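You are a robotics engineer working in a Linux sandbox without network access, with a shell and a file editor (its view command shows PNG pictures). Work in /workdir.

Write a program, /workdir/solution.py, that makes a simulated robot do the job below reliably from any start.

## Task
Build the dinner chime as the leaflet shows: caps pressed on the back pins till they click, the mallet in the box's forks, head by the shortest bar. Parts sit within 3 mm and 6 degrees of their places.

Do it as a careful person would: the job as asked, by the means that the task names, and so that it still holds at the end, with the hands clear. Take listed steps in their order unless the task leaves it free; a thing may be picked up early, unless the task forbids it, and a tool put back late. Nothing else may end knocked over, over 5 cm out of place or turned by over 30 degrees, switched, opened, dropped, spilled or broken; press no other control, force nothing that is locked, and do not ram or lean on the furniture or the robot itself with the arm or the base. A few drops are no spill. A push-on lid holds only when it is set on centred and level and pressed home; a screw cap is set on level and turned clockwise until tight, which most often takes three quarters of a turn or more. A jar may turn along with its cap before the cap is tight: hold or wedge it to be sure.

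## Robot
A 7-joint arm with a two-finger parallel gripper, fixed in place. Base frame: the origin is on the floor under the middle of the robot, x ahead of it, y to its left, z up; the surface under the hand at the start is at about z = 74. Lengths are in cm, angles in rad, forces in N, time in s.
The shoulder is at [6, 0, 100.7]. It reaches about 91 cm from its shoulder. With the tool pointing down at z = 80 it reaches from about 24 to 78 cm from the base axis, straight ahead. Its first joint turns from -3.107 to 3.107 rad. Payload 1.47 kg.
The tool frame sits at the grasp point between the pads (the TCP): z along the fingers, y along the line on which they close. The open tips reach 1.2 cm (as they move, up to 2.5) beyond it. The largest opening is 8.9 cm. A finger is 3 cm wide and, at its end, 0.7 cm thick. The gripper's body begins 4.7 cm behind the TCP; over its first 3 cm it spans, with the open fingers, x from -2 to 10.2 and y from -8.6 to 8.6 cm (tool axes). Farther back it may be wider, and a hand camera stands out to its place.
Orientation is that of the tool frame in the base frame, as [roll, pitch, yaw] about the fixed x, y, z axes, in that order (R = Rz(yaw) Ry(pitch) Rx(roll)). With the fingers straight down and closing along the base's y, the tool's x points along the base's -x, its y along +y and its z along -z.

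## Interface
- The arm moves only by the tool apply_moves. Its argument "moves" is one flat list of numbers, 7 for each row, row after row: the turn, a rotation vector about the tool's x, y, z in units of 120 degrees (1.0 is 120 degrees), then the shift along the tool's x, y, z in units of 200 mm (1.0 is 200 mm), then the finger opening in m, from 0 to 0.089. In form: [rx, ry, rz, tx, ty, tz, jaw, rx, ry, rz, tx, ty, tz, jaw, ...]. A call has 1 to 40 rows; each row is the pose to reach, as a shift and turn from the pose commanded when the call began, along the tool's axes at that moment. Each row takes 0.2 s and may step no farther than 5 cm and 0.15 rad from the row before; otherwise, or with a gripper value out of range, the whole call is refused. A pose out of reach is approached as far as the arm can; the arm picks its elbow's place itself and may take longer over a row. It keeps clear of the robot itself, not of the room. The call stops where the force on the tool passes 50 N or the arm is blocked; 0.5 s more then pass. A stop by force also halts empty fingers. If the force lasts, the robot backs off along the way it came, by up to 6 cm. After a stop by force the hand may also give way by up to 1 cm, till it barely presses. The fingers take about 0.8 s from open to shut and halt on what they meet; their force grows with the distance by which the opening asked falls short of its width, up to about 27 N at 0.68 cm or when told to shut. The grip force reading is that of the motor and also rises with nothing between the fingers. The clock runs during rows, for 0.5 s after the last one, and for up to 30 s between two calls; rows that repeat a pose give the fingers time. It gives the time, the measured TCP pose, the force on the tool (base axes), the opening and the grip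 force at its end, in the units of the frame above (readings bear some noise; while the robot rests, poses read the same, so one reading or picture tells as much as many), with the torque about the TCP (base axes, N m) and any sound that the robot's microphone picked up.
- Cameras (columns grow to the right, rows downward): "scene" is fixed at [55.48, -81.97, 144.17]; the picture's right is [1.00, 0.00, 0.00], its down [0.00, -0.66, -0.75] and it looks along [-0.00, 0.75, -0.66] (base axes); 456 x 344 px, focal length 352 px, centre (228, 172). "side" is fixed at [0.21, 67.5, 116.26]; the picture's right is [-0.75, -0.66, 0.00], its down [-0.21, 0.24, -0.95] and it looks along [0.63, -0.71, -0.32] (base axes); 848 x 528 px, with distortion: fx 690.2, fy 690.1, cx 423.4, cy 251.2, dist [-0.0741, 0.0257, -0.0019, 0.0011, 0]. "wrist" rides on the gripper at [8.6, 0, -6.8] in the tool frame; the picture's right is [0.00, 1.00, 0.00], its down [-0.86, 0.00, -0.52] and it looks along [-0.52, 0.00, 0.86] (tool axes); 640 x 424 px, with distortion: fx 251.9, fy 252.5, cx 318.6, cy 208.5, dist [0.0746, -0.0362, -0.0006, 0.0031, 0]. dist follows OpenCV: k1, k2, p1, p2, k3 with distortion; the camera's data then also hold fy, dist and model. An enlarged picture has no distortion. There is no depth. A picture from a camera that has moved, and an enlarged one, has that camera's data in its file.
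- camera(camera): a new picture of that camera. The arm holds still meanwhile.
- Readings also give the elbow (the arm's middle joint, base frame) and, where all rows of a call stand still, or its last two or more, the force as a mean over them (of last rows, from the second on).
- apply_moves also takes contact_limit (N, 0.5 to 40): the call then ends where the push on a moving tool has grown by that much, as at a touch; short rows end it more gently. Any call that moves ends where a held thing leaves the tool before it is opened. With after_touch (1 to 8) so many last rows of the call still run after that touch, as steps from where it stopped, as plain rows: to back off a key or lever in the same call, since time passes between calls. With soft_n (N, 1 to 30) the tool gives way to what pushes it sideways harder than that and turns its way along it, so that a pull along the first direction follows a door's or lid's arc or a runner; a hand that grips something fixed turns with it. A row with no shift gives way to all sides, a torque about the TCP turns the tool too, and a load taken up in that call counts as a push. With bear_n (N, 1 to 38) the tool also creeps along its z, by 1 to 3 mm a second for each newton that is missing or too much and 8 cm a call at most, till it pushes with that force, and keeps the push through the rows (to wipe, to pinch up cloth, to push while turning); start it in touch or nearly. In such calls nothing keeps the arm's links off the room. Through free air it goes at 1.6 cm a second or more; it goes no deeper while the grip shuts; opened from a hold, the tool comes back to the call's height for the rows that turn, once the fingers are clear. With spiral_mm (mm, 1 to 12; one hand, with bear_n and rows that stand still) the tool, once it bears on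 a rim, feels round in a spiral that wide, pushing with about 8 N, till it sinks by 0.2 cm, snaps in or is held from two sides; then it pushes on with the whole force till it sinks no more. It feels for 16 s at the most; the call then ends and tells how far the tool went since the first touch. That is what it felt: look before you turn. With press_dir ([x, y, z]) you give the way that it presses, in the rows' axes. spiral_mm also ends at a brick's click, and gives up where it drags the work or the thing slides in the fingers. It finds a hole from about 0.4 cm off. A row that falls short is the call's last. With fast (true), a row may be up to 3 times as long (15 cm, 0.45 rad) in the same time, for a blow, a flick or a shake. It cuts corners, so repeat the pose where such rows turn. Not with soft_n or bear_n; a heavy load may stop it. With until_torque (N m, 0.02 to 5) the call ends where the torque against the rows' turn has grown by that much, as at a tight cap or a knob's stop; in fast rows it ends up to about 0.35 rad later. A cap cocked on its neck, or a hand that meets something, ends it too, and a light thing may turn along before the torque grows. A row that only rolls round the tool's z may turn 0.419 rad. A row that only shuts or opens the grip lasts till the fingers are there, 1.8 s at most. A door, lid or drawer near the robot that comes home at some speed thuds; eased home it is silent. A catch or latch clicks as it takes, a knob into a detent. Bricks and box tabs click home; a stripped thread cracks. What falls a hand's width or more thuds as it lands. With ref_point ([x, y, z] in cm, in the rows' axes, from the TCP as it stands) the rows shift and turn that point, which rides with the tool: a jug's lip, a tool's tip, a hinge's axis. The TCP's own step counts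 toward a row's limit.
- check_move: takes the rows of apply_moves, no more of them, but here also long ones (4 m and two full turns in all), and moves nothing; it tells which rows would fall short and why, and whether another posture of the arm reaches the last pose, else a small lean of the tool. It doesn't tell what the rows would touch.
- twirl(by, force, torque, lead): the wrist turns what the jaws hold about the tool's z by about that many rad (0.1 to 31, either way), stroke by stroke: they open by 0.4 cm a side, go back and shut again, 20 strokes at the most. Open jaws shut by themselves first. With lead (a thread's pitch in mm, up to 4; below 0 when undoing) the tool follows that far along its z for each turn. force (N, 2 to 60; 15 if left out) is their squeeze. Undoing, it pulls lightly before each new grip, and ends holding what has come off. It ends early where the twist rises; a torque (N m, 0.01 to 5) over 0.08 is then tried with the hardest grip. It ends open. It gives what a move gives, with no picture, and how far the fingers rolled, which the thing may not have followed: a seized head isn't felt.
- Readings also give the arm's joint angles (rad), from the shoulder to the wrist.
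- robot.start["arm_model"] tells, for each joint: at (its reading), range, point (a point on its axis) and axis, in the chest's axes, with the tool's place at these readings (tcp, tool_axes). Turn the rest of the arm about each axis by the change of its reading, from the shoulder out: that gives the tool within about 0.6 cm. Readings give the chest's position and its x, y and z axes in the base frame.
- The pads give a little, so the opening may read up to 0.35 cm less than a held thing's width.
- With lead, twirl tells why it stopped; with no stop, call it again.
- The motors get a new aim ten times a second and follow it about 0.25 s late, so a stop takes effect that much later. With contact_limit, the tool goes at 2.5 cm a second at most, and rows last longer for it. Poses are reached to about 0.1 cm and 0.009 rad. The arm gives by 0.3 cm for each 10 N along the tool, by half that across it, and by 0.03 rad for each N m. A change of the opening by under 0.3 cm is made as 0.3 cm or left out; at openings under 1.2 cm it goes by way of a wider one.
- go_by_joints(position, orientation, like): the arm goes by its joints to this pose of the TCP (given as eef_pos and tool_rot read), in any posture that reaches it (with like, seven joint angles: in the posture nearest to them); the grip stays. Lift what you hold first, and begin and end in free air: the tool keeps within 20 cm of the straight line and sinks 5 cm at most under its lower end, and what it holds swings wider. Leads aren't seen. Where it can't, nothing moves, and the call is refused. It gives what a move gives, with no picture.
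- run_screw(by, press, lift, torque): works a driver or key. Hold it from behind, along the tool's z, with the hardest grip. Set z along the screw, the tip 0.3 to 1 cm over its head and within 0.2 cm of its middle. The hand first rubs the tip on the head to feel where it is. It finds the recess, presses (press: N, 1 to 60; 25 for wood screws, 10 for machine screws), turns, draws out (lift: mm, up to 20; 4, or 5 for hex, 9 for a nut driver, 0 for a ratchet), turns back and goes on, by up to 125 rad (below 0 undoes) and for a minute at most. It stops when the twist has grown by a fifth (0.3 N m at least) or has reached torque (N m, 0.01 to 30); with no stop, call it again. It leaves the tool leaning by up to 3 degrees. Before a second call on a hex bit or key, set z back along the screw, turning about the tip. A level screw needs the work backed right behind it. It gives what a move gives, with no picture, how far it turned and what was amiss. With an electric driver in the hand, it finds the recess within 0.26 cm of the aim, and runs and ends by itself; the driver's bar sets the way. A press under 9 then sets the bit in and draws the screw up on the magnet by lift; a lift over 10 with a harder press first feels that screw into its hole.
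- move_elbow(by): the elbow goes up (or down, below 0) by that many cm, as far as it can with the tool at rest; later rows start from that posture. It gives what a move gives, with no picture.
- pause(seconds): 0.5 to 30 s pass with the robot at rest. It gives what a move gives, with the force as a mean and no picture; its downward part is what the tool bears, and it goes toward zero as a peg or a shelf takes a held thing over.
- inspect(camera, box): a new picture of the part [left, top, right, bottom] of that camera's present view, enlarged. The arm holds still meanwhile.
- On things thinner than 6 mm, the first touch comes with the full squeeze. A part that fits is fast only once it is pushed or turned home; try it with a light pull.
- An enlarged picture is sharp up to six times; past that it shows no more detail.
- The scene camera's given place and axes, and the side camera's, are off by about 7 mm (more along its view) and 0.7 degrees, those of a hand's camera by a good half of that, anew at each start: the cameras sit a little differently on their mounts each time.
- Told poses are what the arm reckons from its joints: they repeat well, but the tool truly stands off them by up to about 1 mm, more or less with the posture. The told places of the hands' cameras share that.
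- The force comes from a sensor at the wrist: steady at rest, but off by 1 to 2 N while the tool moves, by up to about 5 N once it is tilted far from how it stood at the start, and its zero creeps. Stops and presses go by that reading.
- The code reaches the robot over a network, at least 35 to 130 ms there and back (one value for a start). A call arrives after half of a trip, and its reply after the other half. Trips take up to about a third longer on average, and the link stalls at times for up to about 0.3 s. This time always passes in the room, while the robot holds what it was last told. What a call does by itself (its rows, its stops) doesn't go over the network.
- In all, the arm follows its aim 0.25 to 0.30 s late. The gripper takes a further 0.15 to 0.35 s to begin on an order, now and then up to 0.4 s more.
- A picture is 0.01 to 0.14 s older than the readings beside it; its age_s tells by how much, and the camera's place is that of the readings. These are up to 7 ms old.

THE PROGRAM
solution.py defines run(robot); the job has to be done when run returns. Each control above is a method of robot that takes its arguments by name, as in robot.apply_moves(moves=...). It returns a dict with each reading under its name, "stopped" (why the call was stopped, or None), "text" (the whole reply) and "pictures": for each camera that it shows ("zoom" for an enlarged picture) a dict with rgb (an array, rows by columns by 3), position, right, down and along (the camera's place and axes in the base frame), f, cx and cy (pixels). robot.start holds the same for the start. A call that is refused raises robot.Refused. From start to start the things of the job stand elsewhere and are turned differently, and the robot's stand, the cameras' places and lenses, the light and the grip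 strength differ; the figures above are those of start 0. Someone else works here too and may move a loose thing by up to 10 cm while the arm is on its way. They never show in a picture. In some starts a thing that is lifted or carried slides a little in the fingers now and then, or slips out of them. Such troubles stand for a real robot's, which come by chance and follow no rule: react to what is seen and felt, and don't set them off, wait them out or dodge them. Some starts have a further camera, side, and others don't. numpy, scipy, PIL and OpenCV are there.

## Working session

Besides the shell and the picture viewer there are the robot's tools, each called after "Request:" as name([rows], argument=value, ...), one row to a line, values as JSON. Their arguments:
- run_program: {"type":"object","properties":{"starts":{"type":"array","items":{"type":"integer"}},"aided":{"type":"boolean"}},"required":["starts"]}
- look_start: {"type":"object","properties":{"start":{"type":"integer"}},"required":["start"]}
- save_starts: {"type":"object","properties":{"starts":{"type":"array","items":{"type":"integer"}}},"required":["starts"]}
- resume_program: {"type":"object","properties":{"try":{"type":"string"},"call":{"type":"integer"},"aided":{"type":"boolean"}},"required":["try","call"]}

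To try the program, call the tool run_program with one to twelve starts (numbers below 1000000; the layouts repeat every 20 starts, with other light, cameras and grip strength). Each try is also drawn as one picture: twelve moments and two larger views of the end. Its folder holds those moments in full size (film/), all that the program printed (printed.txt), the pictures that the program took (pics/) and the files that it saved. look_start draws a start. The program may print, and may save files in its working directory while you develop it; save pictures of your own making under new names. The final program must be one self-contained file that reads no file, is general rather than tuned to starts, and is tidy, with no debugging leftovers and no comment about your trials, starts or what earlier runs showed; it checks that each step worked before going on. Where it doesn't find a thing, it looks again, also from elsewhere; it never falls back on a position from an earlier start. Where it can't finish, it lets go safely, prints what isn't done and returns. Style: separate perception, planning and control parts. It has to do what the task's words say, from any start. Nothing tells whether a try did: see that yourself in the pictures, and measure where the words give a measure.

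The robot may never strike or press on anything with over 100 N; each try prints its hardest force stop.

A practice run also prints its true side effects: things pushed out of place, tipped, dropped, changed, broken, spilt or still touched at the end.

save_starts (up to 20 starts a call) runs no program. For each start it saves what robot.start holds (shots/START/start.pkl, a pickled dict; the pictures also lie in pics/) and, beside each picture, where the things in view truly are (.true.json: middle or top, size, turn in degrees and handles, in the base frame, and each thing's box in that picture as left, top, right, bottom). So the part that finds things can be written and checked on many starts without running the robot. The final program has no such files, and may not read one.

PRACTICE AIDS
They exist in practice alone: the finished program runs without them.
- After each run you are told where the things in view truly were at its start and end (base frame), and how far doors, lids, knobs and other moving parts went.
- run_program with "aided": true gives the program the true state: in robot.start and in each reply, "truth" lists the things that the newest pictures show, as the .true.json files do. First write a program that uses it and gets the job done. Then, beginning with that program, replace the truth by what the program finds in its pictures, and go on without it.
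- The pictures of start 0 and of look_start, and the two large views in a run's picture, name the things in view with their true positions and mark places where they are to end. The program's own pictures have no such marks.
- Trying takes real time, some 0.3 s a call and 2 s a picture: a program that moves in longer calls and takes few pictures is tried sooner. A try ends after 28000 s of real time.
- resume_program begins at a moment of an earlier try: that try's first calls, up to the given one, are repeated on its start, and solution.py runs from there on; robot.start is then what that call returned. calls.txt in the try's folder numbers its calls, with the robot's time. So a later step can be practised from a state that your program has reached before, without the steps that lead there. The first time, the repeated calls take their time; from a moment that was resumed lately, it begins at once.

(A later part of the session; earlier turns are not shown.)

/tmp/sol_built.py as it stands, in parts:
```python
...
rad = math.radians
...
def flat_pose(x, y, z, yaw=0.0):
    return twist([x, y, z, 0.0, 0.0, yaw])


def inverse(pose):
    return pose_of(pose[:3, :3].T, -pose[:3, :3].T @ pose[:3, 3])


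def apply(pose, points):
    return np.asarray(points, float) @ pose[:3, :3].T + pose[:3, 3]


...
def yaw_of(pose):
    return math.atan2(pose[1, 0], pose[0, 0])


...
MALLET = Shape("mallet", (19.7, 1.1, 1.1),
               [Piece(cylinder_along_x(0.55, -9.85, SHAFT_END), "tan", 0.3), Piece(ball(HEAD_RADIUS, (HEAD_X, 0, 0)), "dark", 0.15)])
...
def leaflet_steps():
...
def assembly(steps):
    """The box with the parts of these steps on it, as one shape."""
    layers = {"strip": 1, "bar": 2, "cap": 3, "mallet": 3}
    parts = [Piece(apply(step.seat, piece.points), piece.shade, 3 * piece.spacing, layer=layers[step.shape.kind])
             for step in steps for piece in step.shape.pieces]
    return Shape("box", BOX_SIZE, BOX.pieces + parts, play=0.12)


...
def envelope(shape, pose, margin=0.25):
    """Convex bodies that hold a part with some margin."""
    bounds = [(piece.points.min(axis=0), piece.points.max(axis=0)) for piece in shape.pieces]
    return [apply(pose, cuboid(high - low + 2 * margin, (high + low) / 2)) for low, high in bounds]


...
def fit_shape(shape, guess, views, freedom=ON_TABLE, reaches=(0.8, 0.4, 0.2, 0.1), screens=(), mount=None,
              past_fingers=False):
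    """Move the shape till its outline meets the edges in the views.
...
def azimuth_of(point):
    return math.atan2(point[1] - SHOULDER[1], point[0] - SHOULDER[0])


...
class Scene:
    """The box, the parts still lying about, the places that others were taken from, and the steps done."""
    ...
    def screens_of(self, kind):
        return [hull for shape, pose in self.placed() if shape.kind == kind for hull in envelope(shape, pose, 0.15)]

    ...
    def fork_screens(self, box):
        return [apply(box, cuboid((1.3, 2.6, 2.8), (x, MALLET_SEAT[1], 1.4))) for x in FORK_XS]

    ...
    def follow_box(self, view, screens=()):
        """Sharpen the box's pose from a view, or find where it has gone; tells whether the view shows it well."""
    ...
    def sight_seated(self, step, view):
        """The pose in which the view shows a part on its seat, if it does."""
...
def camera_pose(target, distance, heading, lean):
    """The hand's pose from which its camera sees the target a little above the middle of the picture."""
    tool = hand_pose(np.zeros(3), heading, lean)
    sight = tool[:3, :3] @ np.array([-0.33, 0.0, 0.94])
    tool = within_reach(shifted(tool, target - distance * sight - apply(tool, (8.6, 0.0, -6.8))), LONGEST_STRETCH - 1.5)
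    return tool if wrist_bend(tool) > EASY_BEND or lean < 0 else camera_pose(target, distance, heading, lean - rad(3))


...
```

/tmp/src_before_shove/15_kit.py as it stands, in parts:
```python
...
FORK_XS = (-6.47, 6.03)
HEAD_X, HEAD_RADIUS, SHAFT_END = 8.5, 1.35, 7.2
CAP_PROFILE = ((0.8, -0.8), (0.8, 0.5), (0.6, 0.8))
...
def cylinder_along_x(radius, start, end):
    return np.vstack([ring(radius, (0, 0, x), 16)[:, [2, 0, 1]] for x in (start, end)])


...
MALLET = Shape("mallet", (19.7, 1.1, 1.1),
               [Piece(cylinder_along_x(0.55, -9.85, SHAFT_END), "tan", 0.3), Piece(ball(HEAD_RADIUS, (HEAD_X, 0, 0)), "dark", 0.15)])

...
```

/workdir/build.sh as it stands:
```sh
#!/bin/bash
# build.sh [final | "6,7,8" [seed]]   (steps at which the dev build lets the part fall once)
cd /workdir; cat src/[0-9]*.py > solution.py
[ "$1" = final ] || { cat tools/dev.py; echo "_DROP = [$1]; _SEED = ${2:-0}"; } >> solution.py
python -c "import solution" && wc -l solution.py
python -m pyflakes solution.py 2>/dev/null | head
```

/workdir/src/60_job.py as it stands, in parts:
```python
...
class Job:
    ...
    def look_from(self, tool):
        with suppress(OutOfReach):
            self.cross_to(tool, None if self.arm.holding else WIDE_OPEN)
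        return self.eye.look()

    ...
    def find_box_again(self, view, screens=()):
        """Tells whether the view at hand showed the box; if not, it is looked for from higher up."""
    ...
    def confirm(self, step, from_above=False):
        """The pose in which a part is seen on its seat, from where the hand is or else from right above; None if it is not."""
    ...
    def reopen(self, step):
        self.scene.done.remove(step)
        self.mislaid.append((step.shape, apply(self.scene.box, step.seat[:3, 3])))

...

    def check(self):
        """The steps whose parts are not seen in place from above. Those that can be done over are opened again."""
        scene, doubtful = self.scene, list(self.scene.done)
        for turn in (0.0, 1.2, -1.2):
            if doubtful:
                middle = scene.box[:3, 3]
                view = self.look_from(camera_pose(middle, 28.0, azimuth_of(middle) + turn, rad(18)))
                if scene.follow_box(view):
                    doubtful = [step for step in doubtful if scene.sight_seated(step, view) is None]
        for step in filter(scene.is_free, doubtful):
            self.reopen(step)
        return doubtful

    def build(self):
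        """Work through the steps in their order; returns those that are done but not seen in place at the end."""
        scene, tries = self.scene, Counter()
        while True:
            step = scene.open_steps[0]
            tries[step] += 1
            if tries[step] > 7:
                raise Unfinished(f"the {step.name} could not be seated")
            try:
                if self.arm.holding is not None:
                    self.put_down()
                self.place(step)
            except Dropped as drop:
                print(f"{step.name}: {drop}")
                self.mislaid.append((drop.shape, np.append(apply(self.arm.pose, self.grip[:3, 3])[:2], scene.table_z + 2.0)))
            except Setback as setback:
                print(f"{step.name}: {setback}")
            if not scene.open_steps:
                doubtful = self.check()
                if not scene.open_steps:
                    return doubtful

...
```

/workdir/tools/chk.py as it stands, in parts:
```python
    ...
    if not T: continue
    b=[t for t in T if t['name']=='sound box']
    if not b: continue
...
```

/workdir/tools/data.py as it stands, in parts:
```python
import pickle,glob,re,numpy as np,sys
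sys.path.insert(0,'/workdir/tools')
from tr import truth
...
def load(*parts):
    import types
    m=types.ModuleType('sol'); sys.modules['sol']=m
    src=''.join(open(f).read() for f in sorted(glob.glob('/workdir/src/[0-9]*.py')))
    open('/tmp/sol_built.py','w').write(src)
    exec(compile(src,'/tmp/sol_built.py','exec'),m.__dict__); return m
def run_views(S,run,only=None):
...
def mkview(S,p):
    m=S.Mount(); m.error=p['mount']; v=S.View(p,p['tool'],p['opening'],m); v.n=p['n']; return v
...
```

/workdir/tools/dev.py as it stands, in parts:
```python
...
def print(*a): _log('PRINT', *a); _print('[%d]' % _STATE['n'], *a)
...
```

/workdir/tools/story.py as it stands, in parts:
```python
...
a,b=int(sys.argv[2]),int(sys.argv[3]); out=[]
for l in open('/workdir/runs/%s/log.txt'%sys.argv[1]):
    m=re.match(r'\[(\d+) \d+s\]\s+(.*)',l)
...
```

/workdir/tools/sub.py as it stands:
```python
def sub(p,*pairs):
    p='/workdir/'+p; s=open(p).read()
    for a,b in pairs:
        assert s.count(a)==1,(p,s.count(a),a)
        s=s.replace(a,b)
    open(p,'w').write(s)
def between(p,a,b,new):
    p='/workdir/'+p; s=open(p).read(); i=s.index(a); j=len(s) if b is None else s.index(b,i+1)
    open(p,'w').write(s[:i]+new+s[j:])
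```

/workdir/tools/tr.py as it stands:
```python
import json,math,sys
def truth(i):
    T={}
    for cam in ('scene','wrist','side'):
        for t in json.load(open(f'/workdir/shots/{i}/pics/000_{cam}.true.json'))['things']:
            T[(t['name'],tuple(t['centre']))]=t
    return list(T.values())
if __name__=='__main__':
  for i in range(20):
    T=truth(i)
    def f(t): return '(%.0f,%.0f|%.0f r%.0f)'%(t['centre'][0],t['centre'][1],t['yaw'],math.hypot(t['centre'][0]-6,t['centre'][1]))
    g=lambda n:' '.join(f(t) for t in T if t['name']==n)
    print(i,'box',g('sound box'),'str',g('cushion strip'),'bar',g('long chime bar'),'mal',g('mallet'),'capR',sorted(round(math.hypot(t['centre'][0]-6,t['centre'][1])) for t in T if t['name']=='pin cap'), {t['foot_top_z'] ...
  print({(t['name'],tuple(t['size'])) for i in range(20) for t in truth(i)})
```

View /workdir/start0/pics/000_side.png

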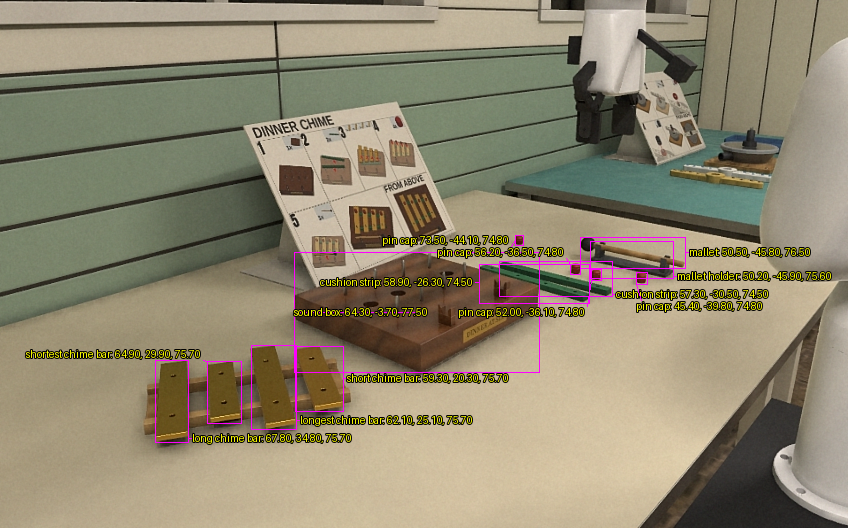

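```bash
cd /workdir && cat > /tmp/mb2.py <<'EOF'
import sys; sys.path.insert(0,'/workdir/tools')
from data import *
import os
from dataclasses import replace
S=load(); np.set_printoptions(precision=2,suppress=True,linewidth=170)
R={}
for d in sorted(glob.glob('/workdir/runs/02[134]_*')):
    L=open(d+'/log.txt').read().split('\n')
    ns=[int(l[1:].split()[0]) for l in L if 'sight_seated mallet' in l]
    chk=[int(l[1:].split()[0]) for l in L if '-- check' in l]
    if not ns: continue
    n=max(k for k in ns if k<=chk[-1])
    p=run_views(S,os.path.basename(d),lambda p:p['n']==n)[0]; v=mkview(S,p)
    sc=S.Scene(S.leaflet_steps(),p['table_z'],p['box']); sc.done=list(sc.wanted); sc.follow_box(v)
    st=sc.wanted[-1]; T=p['truth']
    b=[t for t in T if t['name']=='sound box'][0]; m=[t for t in T if t['name']=='mallet'][0]
    Bt=S.flat_pose(*b['centre'][:2],78.4,S.yaw_of(sc.box)); t=S.apply(S.inverse(Bt),m['centre'])[0]
    scr=sc.fork_screens(sc.box); env=S.envelope(S.MALLET,sc.box@st.seat,0.4); r=(0.6,0.3,0.15,0.08)
    boxes={'asm':sc.box,
      'nomallet':S.fit_shape(S.assembly(sc.done[:-1]),sc.box,[v],(0.5,0.5,0.1,0.001,0.001,0.03),r,scr+env).pose,
      'bare':S.fit_shape(S.BOX,sc.box,[v],(0.5,0.5,0.5,0.001,0.001,0.03),r,scr+env+sc.screens_of('bar')+sc.screens_of('strip')).pose,
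      'freez':S.fit_shape(S.assembly(sc.done[:-1]),sc.box,[v],(0.5,0.5,0.5,0.001,0.001,0.03),r,scr+env).pose,
      'freetilt':S.fit_shape(S.assembly(sc.done[:-1]),sc.box,[v],(0.5,0.5,0.5,0.01,0.01,0.03),r,scr+env).pose}
    for bn,B in boxes.items():
        g=B@st.seat; rr=(0.5,0.3,0.15,0.1); fr=(2,2,0.02,0.002,0.002,0.3)
        for mn,sh,f,ex in (('all',S.MALLET,fr,[]),('ball',replace(S.MALLET,pieces=S.MALLET.pieces[1:]),fr[:5]+(0.002,),[S.apply(g,S.MALLET.pieces[0].points)]),('shaft',replace(S.MALLET,pieces=S.MALLET.pieces[:1]),fr,[S.apply(g,S.MALLET.pieces[1].points)]),('zfree',S.MALLET,(2,2,0.5,0.002,0.002,0.3),[])):
            q=S.fit_shape(sh,g,[v],f,rr,scr+ex).pose
            e=S.apply(S.inverse(B),q[:3,3]); R.setdefault((bn,mn),[]).append([e[0]-t,e[2]-1.92,B[2,3]-78.4])
for k,v in R.items(): print(k,np.mean(v,0),np.std(v,0))
EOF
python /tmp/mb2.py
```

```text
('asm', 'all') [ 0.1   0.   -0.01] [0.06 0.   0.05]
('asm', 'ball') [ 0.11  0.   -0.01] [0.06 0.   0.05]
('asm', 'shaft') [ 0.05 -0.   -0.01] [0.06 0.   0.05]
('asm', 'zfree') [ 0.07  0.08 -0.01] [0.06 0.02 0.05]
('nomallet', 'all') [ 0.1   0.   -0.01] [0.06 0.   0.05]
('nomallet', 'ball') [ 0.1   0.   -0.01] [0.06 0.   0.05]
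('nomallet', 'shaft') [ 0.05 -0.   -0.01] [0.07 0.   0.05]
('nomallet', 'zfree') [ 0.07  0.07 -0.01] [0.06 0.02 0.05]
('bare', 'all') [ 0.1   0.   -0.03] [0.06 0.   0.05]
('bare', 'ball') [ 0.11  0.   -0.03] [0.06 0.   0.05]
('bare', 'shaft') [ 0.03 -0.   -0.03] [0.06 0.   0.05]
('bare', 'zfree') [ 0.07  0.09 -0.03] [0.06 0.02 0.05]
('freez', 'all') [ 0.1   0.   -0.01] [0.06 0.   0.05]
('freez', 'ball') [ 0.1   0.   -0.01] [0.06 0.   0.05]
('freez', 'shaft') [ 0.05 -0.   -0.01] [0.07 0.   0.05]
('freez', 'zfree') [ 0.07  0.07 -0.01] [0.06 0.02 0.05]
('freetilt', 'all') [ 0.1   0.   -0.01] [0.07 0.   0.05]
('freetilt', 'ball') [ 0.11  0.   -0.01] [0.07 0.   0.05]
('freetilt', 'shaft') [ 0.06 -0.   -0.01] [0.07 0.   0.05]
('freetilt', 'zfree') [ 0.08  0.07 -0.01] [0.07 0.02 0.05]
```

```bash
cd /workdir && cat > /tmp/ed.py <<'EOF'
import sys; sys.path.insert(0,'tools')
from sub import sub, between
sub('src/15_kit.py', ('HEAD_X, HEAD_RADIUS, SHAFT_END = 8.5, 1.35, 7.2', 'HEAD_X, HEAD_RADIUS, SHAFT_END = 8.6, 1.35, 7.3'),
 ('cylinder_along_x(0.55, -9.85, SHAFT_END)', 'cylinder_along_x(0.55, -9.8, SHAFT_END)'))
between('src/60_job.py', '    def check(self):', '    def build(self):', '''    def check(self):
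        """The steps whose parts are not seen in place from above. Those that can be done over are opened again."""
        scene, middle = self.scene, self.scene.box[:3, 3]
        view = self.look_from(camera_pose(middle, 28.0, azimuth_of(middle), rad(18)))
        shown = self.find_box_again(view)
        doubtful = [step for step in scene.done if not shown or scene.sight_seated(step, view) is None]
        doubtful = [step for step in doubtful if self.confirm(step, from_above=True) is None]
        for step in filter(scene.is_free, doubtful):
            self.reopen(step)
        return doubtful

''')
EOF
python /tmp/ed.py && python /tmp/mb2.py | head -4; tools/lg.sh 024_start138 180 262 150 | grep -v "^\[[0-9]* [0-9]*s\] apply\|fit_box\|update" | head -70
```

```text
('asm', 'all') [ 0.01  0.   -0.01] [0.06 0.   0.05]
('asm', 'ball') [ 0.01  0.   -0.01] [0.06 0.   0.05]
('asm', 'shaft') [-0.   -0.   -0.01] [0.07 0.   0.05]
('asm', 'zfree') [ 0.    0.02 -0.01] [0.06 0.02 0.05]
[181 298s] -- seat
[182 299s] PRINT cap of the short bar: a cap slipped out of the fingers
[182 299s] ===== cap of the short bar table_z 73.99
[182 299s] -- examine cap [ 38.84 -25.65 75.99]
[189 305s] lumps [(array([ 35.63, -25.97, 75.02]), 84)]
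[198 310s] lumps [(array([ 35.63, -25.99, 75.04]), 106)]
[198 310s] anyhow (35.68 -26.00 74.85|82.8 87.4 43.1) tilt 90 sup 0.69 seen 1.00 err 0.58
[198 310s] TRUE pin cap [35.7, -26.1, 74.8] tilt 87 yaw -137.0
[198 310s] -- take
[201 316s] follow cap (35.69 -26.02 74.79|-0.0 -0.0 0.4) <0.01 -0.01 -0.00|-0.0 -0.0 0.4> sup 0.75 seen 1.00 err 0.44
[203 321s] follow cap (35.62 -25.98 74.78|-0.0 -0.0 0.1) <-0.07 0.04 -0.00|-0.0 -0.0 0.1> sup 1.00 seen 1.00 err 0.55
[207 327s] -- put_down
[214 346s] -- examine cap [ 51.9 -26.5 74.95]
[220 355s] lumps [(array([ 51.86, -26.48, 75.04]), 70)]
[229 361s] lumps [(array([ 51.85, -26.48, 75.13]), 84)]
[229 361s] anyhow (51.83 -26.47 74.90|0.1 0.1 0.0) tilt 0 sup 0.97 seen 1.00 err 0.29
[229 361s] TRUE pin cap [51.8, -26.6, 74.8] tilt 0 yaw -134.0
[229 361s] -- take
[232 365s] follow cap (51.83 -26.47 74.79|-0.0 -0.0 0.0) <-0.01 -0.00 0.00|-0.0 -0.0 0.0> sup 1.00 seen 1.00 err 0.24
[234 369s] follow cap (51.79 -26.47 74.79|-0.0 0.0 0.0) <-0.04 -0.00 -0.00|-0.0 0.0 0.0> sup 1.00 seen 1.00 err 0.20
[238 376s] -- seat
[242 380s] in_hand cap (-0.53 -0.05 2.19|170.4 -11.6 39.9) <0.04 0.09 -0.00|-0.0 0.0 -0.0> sup 0.67 seen 1.00 err 0.58
[242 380s] TRUE pin cap in tool [-0.55 -0.01 2.18] est-true [ 0.01 0.04 -0.01] tilt 1 est 0.4
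[245 383s] in_hand cap (-0.53 -0.04 2.19|170.4 -11.6 39.9) <0.01 0.01 -0.00|0.0 0.0 -0.0> sup 0.71 seen 1.00 err 0.70
[245 383s] TRUE pin cap in tool [-0.51 0.04 2.19] est-true [-0.03 0.08 -0. ] tilt 1 est 0.2
[247 387s] -- press_home
[251 393s] ===== cap of the shortest bar table_z 73.99
[251 393s] -- take
[254 396s] follow cap (80.00 -33.70 74.79|-0.0 0.0 -0.0) <0.00 0.00 0.00|-0.0 0.0 -0.0> sup 0.87 seen 1.00 err 0.30
[260 406s] -- seat
[261 407s] PRINT cap of the shortest bar: a cap slipped out of the fingers
[261 407s] ===== cap of the shortest bar table_z 73.99
[261 407s] -- examine cap [ 79.86 -33.71 75.99]
```

```bash
cd /workdir && ./build.sh final && awk 'length>120 {c++} END {print c " lines over 120"}' solution.py; awk 'length>130 {c++} END {print c " lines over 130"}' solution.py; which black ruff yapf autopep8 pyflakes vulture pylint 2>/dev/null; python - <<'EOF'
import re,ast,collections
s=open('/workdir/solution.py').read(); t=ast.parse(s)
names=collections.Counter(re.findall(r'[A-Za-z_][A-Za-z_0-9]*',s))
d=set()
for n in ast.walk(t):
    if isinstance(n,(ast.FunctionDef,ast.ClassDef)): d.add(n.name)
    if isinstance(n,ast.Name) and isinstance(n.ctx,ast.Store): d.add(n.id)
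    if isinstance(n,ast.Attribute) and isinstance(n.ctx,ast.Store): d.add(n.attr)
    if isinstance(n,ast.arg): d.add(n.arg)
    if isinstance(n,ast.alias): d.add(n.asname or n.name)
print([x for x in d if names[x]<2])
for f in ast.walk(t):
    if isinstance(f,ast.FunctionDef):
        st={n.id for n in ast.walk(f) if isinstance(n,ast.Name) and isinstance(n.ctx,ast.Store)}|{a.arg for a in f.args.args}
        ld={n.id for n in ast.walk(f) if isinstance(n,ast.Name) and isinstance(n.ctx,ast.Load)}
        if st-ld-{'_','self'}: print(f.name,st-ld-{'_','self'})
EOF
grep -n '.\{121,\}' src/[0-9]*.py | cut -d: -f1 | uniq -c
```

```text
2061 solution.py
87 lines over 120
39 lines over 130
['run']
find_box {'known'}
      4 src/15_kit.py
     11 src/20_view.py
      4 src/25_detect.py
     12 src/27_stray.py
      4 src/30_scene.py
     39 src/40_plan.py
      3 src/50_arm.py
     10 src/60_job.py
```

```bash
cd /workdir && grep -n '.\{121,\}' src/15_kit.py src/20_view.py src/25_detect.py src/27_stray.py src/30_scene.py src/50_arm.py src/60_job.py | sed 's/^src\///' | cut -c1-210
```

```text
15_kit.py:53:CAP = Shape("cap", (1.6, 1.6, 1.6), [Piece(np.vstack([ring(radius, (0, 0, z)) for radius, z in CAP_PROFILE]), "maroon", 0.12)])
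15_kit.py:55:               [Piece(cylinder_along_x(0.55, -9.8, SHAFT_END), "tan", 0.3), Piece(ball(HEAD_RADIUS, (HEAD_X, 0, 0)), "dark", 0.15)])
15_kit.py:133:               for y, z in ((inner - 0.1, tip + 0.1), (inner + 0.95, tip + 0.1), (inner - 0.1, tip - 6.5), (inner + 1.6, tip - 4.5))]
15_kit.py:135:                 for y, z in ((inner + 0.1, tip - 4.2), (inner + 2.0, tip - 4.0), (inner - 0.2, tip - 7.5), (7.5, -5.5), (0.0, -6.0))]
20_view.py:68:        self.redness, self.yellowness, self.light = redness - table_colour[0], yellowness - table_colour[1], light / table_colour[2]
20_view.py:80:                "brass": lambda: np.maximum(self.shade("gold"), ramp(self.rgb[..., :2].min(axis=2), 225, 250) * ramp(light, 1.0, 1.1)),
20_view.py:81:                "wood": lambda: ramp(r, 0.1, 0.24) * ramp(-r, -0.75, -0.6) * ramp(-y, -0.6, -0.45) * ramp(-light, -0.8, -0.6) * lit,
20_view.py:82:                "tan": lambda: ramp(r, 0.05, 0.15) * ramp(y, 0.08, 0.2) * ramp(-y, -0.7, -0.55) * ramp(light, 0.3, 0.45) * ramp(r - y, 0.2, 0.05),
20_view.py:166:    """Points along a piece's outline as seen from the eye, and the outline's direction there (both in its own frame)."""
20_view.py:206:        seen = view.sees(apply(pose, points), list(screens) + others, 4, past_fingers) if len(points) else np.zeros(0, bool)
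20_view.py:214:        offset, strength = find_edges(view, piece.shade, pixels, normals, np.clip(reach_cm * view.focal / depth, 2.0, 40.0))
20_view.py:233:        matches = [(view,) + match_outline(shape, guess @ twist(params[:6]), view, reach, screens, past_fingers) for view in views]
20_view.py:243:                ((view.project(apply(pose, found[0]), None if error is None else view.told @ error)[0] - found[1]) * found[2]).sum(axis=1)
20_view.py:247:        pixels_per_cm = np.concatenate([view.focal / view.project(apply(guess, found[0]))[1] for view, found in matches])
20_view.py:260:               np.sqrt(np.diag(np.linalg.inv(normal)))[:6], float(np.sqrt(np.mean(miss[agrees] ** 2))) if agrees.any() else 9.0)
25_detect.py:78:            score = dots[holes].mean() + likeness[inside].mean() - (0.5 * likeness[beyond].mean() if beyond.any() else 0.2)
25_detect.py:112:    fit = fit_shape(tilted, flat_pose(*guess[:3, 3]), [view], ON_TABLE[:5] + (0.002,) if spins else ON_TABLE, reaches, screens)
25_detect.py:135:    kept = fit_shape(shape, guess, [view], np.multiply(IN_HAND[shape.kind], (1, 1, 0.02, 0.2, 0.01, 1)), fine, past_fingers=between)
25_detect.py:148:        fits = [fit_shape(shape, start, [view], IN_HAND[shape.kind], (0.7, 0.3, 0.1, 0.04), past_fingers=between) for start in starts]
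27_stray.py:11:    grid = np.stack(np.meshgrid(centre[0] + across, centre[1] + across, table_z + np.arange(0.2, 9.0, cell), indexing="ij"), axis=-1)
27_stray.py:13:    alike = np.array([view.sample(view.shade(SHADE_OF[shape.kind]), view.project(points)[0].reshape(len(across), -1, 2)).ravel() > 0.5
27_stray.py:24:        levels = [level for level in (3.0, 2.0, 1.5) if (score[members] >= level).sum() * cell ** 3 > 0.12 * np.prod(shape.size)]
27_stray.py:35:    _, _, stats, centres = cv2.connectedComponentsWithStats(((view.light < 0.72 * around) & (within > 0.5)).astype(np.uint8))
27_stray.py:95:    """A twin of the view with its camera shifted till the part appears at the pose, for the arm's reckoning is not that fine."""
27_stray.py:117:    fits = [fit_from(flat_pose(*cloud.mean(axis=0), rad(yaw)) @ twist([0, 0, 0, 0, rad(tilt), 0])) for yaw, tilt in turns]
27_stray.py:122:    """The best fit of a long part from these guesses, other than to the known ones. If it is level, it lies on a face."""
27_stray.py:127:        taken = any(distance_to([(pose, (shape.size[0] + 6.0, 0.0, 2.0))], spine_of(shape, fit.pose, 0.6)).max() < 0.7 for pose in known)
27_stray.py:131:    best = max(fits + [fit_from(fit.pose @ flat_pose(slide, 0, 0)) for fit in fits[:2] for slide in np.arange(-7.5, 7.6, 1.5)], key=merit)
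27_stray.py:133:        rolled = [fit_from(best.pose @ twist([slide, 0, 0, roll, 0, 0]), 0.2) for roll in (-0.3, 0.3) for slide in (-2.0, 0.0, 2.0)]
27_stray.py:140:    places = [cloud.mean(axis=0) for cloud in carve_lumps(views, shape, spot, 22.0, scene.table_z, scene.screens_of(shape.kind))]
27_stray.py:153:        guesses = (poses_by_holes(shape, views, scene.table_z) if shape.holes else []) + (poses_by_cloud(shape, clouds[0]) if clouds else [])
30_scene.py:82:        return fit if fit.support > self.box_support and max(fit.spread[:2]) < 0.1 and abs(fit.pose[2, 3] - self.top_z) < 0.35 else None
30_scene.py:151:        if x < BOX_SIZE[0] / 2 and y < BOX_SIZE[1] / 2 or any(behind_hull(view.eye, hull, pose[None, :3, 3])[0] for hull in hulls):
30_scene.py:169:                    and (len(known) == 1 or distance_to([(known[0].pose, new.shape.size)], new.pose[None, :3, 3])[0] < 1.0):
30_scene.py:179:            self.stands["rack"] = [(rack @ flat_pose(0, y, RACK_HEIGHT / 2), (23.0, 1.2, RACK_HEIGHT)) for y in (-4.0, 4.0)] \
50_arm.py:78:        """Rise to a height and go by the joints into the arm's usual posture, with the elbow up and the wrist bent down."""
50_arm.py:98:            if last and np.linalg.norm(self.pose[:3, 3] - goal[:3, 3]) < 0.5 and np.linalg.norm(turn_between(self.pose, goal)) < 0.03:
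50_arm.py:123:            self.slide(within_reach(shifted(self.pose, UP * (z - self.z)), max(LONGEST_STRETCH + 0.3, stretch(self.pose))), speed, rest=rest)
60_job.py:55:            poses = search_poses(scene.table_z) if attempt % 2 else survey_poses(scene.table_z, azimuth_of(self.arm.pose[:3, 3]))
60_job.py:75:            return fit_shape(BOX, scene.level(box), views, (2.0, 2.0, 0.05, 0.002, 0.002, 0.2), (1.5, 1.0, 0.8, 0.5, 0.3, 0.15, 0.1),
60_job.py:143:        for pose in 2 * [camera_pose(scene.box[:3, 3], 34.0, azimuth_of(scene.box[:3, 3]), rad(22)), *search_poses(scene.table_z)]:
60_job.py:170:            if grasp is None or part.strayed and part.shape is not CAP and (fumbles >= 2 or grasp.cost > 9.0 and not nudged):
60_job.py:306:        """The pose in which a part is seen on its seat, from where the hand is or else from right above; None if it is not."""
60_job.py:310:            heading = min(yaw_of(scene.box) + np.radians([-90, 90]), key=lambda heading: abs(wrap(heading - azimuth_of(spot))))
60_job.py:318:        """The forks do not centre the mallet lengthwise, so it is measured from above and shifted till it is in place."""
60_job.py:359:            holds = self.true_up_mallet(step, hand_on_box) if step.shape is MALLET else step.shape is CAP or self.confirm(step) is not None
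60_job.py:389:                self.mislaid.append((drop.shape, np.append(apply(self.arm.pose, self.grip[:3, 3])[:2], scene.table_z + 2.0)))
60_job.py:414:        print("Not seen in place: " + ", ".join(step.name for step in doubtful) if doubtful else "The dinner chime is built.")
```

```bash
cd /workdir && grep -n '.\{121,\}' src/40_plan.py | cut -c1-210
```

```text
18:    tips_at: tuple          # height of the fingers' lowest edge, from the part's middle; all but the first are for strays
31:    "strip": GraspStyle((-0.35, -0.05), tuple(np.linspace(-8, 8, 9)), 2.0, 5.0, LEANS, 0.0, 24.0, (0, -2, 2, -4, 4), 3.5),
104:    return 0.12 * max(length - 60.0, 0) ** 2 + (max(turn - rad(100), 0) / rad(50)) ** 2 + (max(EASY_BEND - bend, 0) / 0.2) ** 2
111:               for height, thick in ((0, 0.7), (0.5, 0.7), (1.0, 0.8), (1.6, 0.9), (2.3, 1.1), (3.0, 1.25), (3.7, 1.4), (4.5, 2.2), (5.5, 3.0), (6.5, 4.1))
112:               for x in np.linspace(-FINGER_HALF_WIDTH, FINGER_HALF_WIDTH, 7) for side in (-1, 1) for share in (0.0, 1.0)]
119:    """How near the hand comes to anything, or to a pose that failed. The tips may come close over what lies under them."""
128:    failures = sum(gap_xy(tool, other) < 3.0 and np.linalg.norm(turn_between(tool, other)) < 0.3 for other in scene.shunned)
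171:    """(cost, lean, TCP height) for setting a held cap on the table. It costs least where the cap will settle upright."""
178:        fingers = apply(tool, [[x, 0, tip_length(CAP.size[1])] for x in (-FINGER_HALF_WIDTH, FINGER_HALF_WIDTH)])[:, 2].min() - 0.12
179:        cost = 8.0 * quarters + ((tilt - quarters * math.pi / 2) / rad(15)) ** 2 + (max(cap - fingers, 0) / 0.3) ** 2 + (lean / rad(60)) ** 4
191:                     for values in (distance_to(things, spines.reshape(-1, 3)), scene.depth_on_table(spines.reshape(-1, 3))))
192:    places = [(((radius_of(pose[:3, 3]) - 54.0) / 14.0) ** 2 + 0.1 * max(8.0 - room, 0) ** 2 + 0.02 * max(10.0 - depth, 0) ** 2
194:              for pose, spine, room, depth in zip(poses, spines, rooms, depths) if room > 0.8 and depth > -3.0 and max(map(radius_of, spine)) < 73.0]
220:        for (cost, place), (tipping, lean, height), turn in product(places, sorted(cap_set_downs(grip))[:6], (0, -0.8, 0.8, -1.3, 1.3, -1.8, 1.8)):
223:            options.append((cost + tipping + 0.2 * turn ** 2 + 4.0 * max(-(tool @ grip)[:3, 2] @ place[:3, 0], 0.0), tool))
230:            places = [(cost, place @ twist([0, 0, 0, math.copysign(math.pi / 2, -grip[2, 1]), 0, 0])) for cost, place in places]
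233:        load = np.vstack([hand_points(release_opening(shape))[0], *(apply(grip, piece.points) for piece in shape.pieces)])
237:    return roomiest(scene, [(cost + posture_cost(tool, 6.0), tool, tool) for cost, tool in options], release_opening(shape), things)[0]
248:    for heading in [*math.atan2(axis[1], axis[0]) + np.radians(np.arange(0, 360, 15)), *box_yaw + np.radians([0, 90, 180, 270])]:
274:                    + ((offset - style.best_offset) / style.offset_scale) ** 2 + ((lean - style.best_lean) / style.lean_scale) ** 2
277:                yield Grasp(tool, squeezed, width + play, grip, cost + (looseness_cost(grip) if style is CAP_TURNING_STYLE else 0.0))
305:            if part.strayed and bars and distance_to(bars, apply(grasp.tool, hand_points(grasp.opening)[0]) - UP * 0.35).min() < 0:
316:    """(grasp, part, whether it can be seated from that grasp), strays first. With no grasp, the part has to be nudged."""
321:                grasps = [(plan_grasp(scene, part, purpose, turn_now), part) for part in parts if part.strayed == strayed]
329:    """For a part that lies too far off to be gripped: where the shut fingers go down behind its nearer end, and where they draw it to."""
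332:    headings = azimuth_of(end) + np.radians(np.arange(-90, 91, 30)) if part.shape is CAP else yaw_of(part.pose) + np.radians([-90, 90])
339:        tool = shifted(tool, [*(end + behind * outward)[:2], low + 0.3] - apply(tool, (-FINGER_HALF_WIDTH, 0, tip_length(0.0))))
341:        cost = posture_cost(tool, 5.0) + wrap(heading - azimuth_of(end)) ** 2 + lean + crowding_cost(scene, drawn, 0.0, things)
356:        jam = min(distance_to(walls, sides).min(), 0.0) - min(distance_to(walls, sides + share * way).min() for share in (0.3, 0.6, 1.0))
357:        grasps = [shifted(flat, way) @ flat_pose(0, 0, 0, turn) @ hand_on_part(shape.size[1], -0.2 - half_height, offset, rad(lean))
360:        ease = roomiest(scene, [(posture_cost(tool, 5.0), tool, tool) for tool in grasps], shape.size[1] + 1.0, things)[1]
369:            tool = shifted(tool, behind - UP * (low + depth) - (fingers[fingers[:, 2] < low + depth + 0.3] @ ahead).max() * ahead)
371:            options.append((cost + max(posture_cost(tool, 5.0), posture_cost(pushed, 5.0)) + lean + 0.5 / depth, tool, pushed))
372:    options = [(cost + max(crowding_cost(scene, shifted(tool, share * (pushed - tool)[:3, 3]), 0.0, things) for share in (0.25, 0.5, 0.75, 1.0)),
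378:    """Poses from start to goal that swing round the shoulder and keep the wrist bent and its last joint off its limit."""
385:        extent = max((change[0] * max(first[1], last[1]) + change[1] + change[2]) / step_cm, (change[0] + change[3:].sum()) / step_rad)
397:        if np.linalg.norm(pose[:3, 3] - rows[-1][:3, 3]) > step_cm or np.linalg.norm(turn_between(rows[-1], pose)) > step_rad:
426:    far = [hand_pose(polar(azimuth, 62.0, table_z + 24.0), azimuth, rad(28)) for azimuth in np.radians(np.arange(-85, 60, 28))]
427:    near = [hand_pose(polar(azimuth, 40.0, table_z + 24.0), azimuth, rad(8)) for azimuth in np.radians(np.arange(45, -90, -42))]
```

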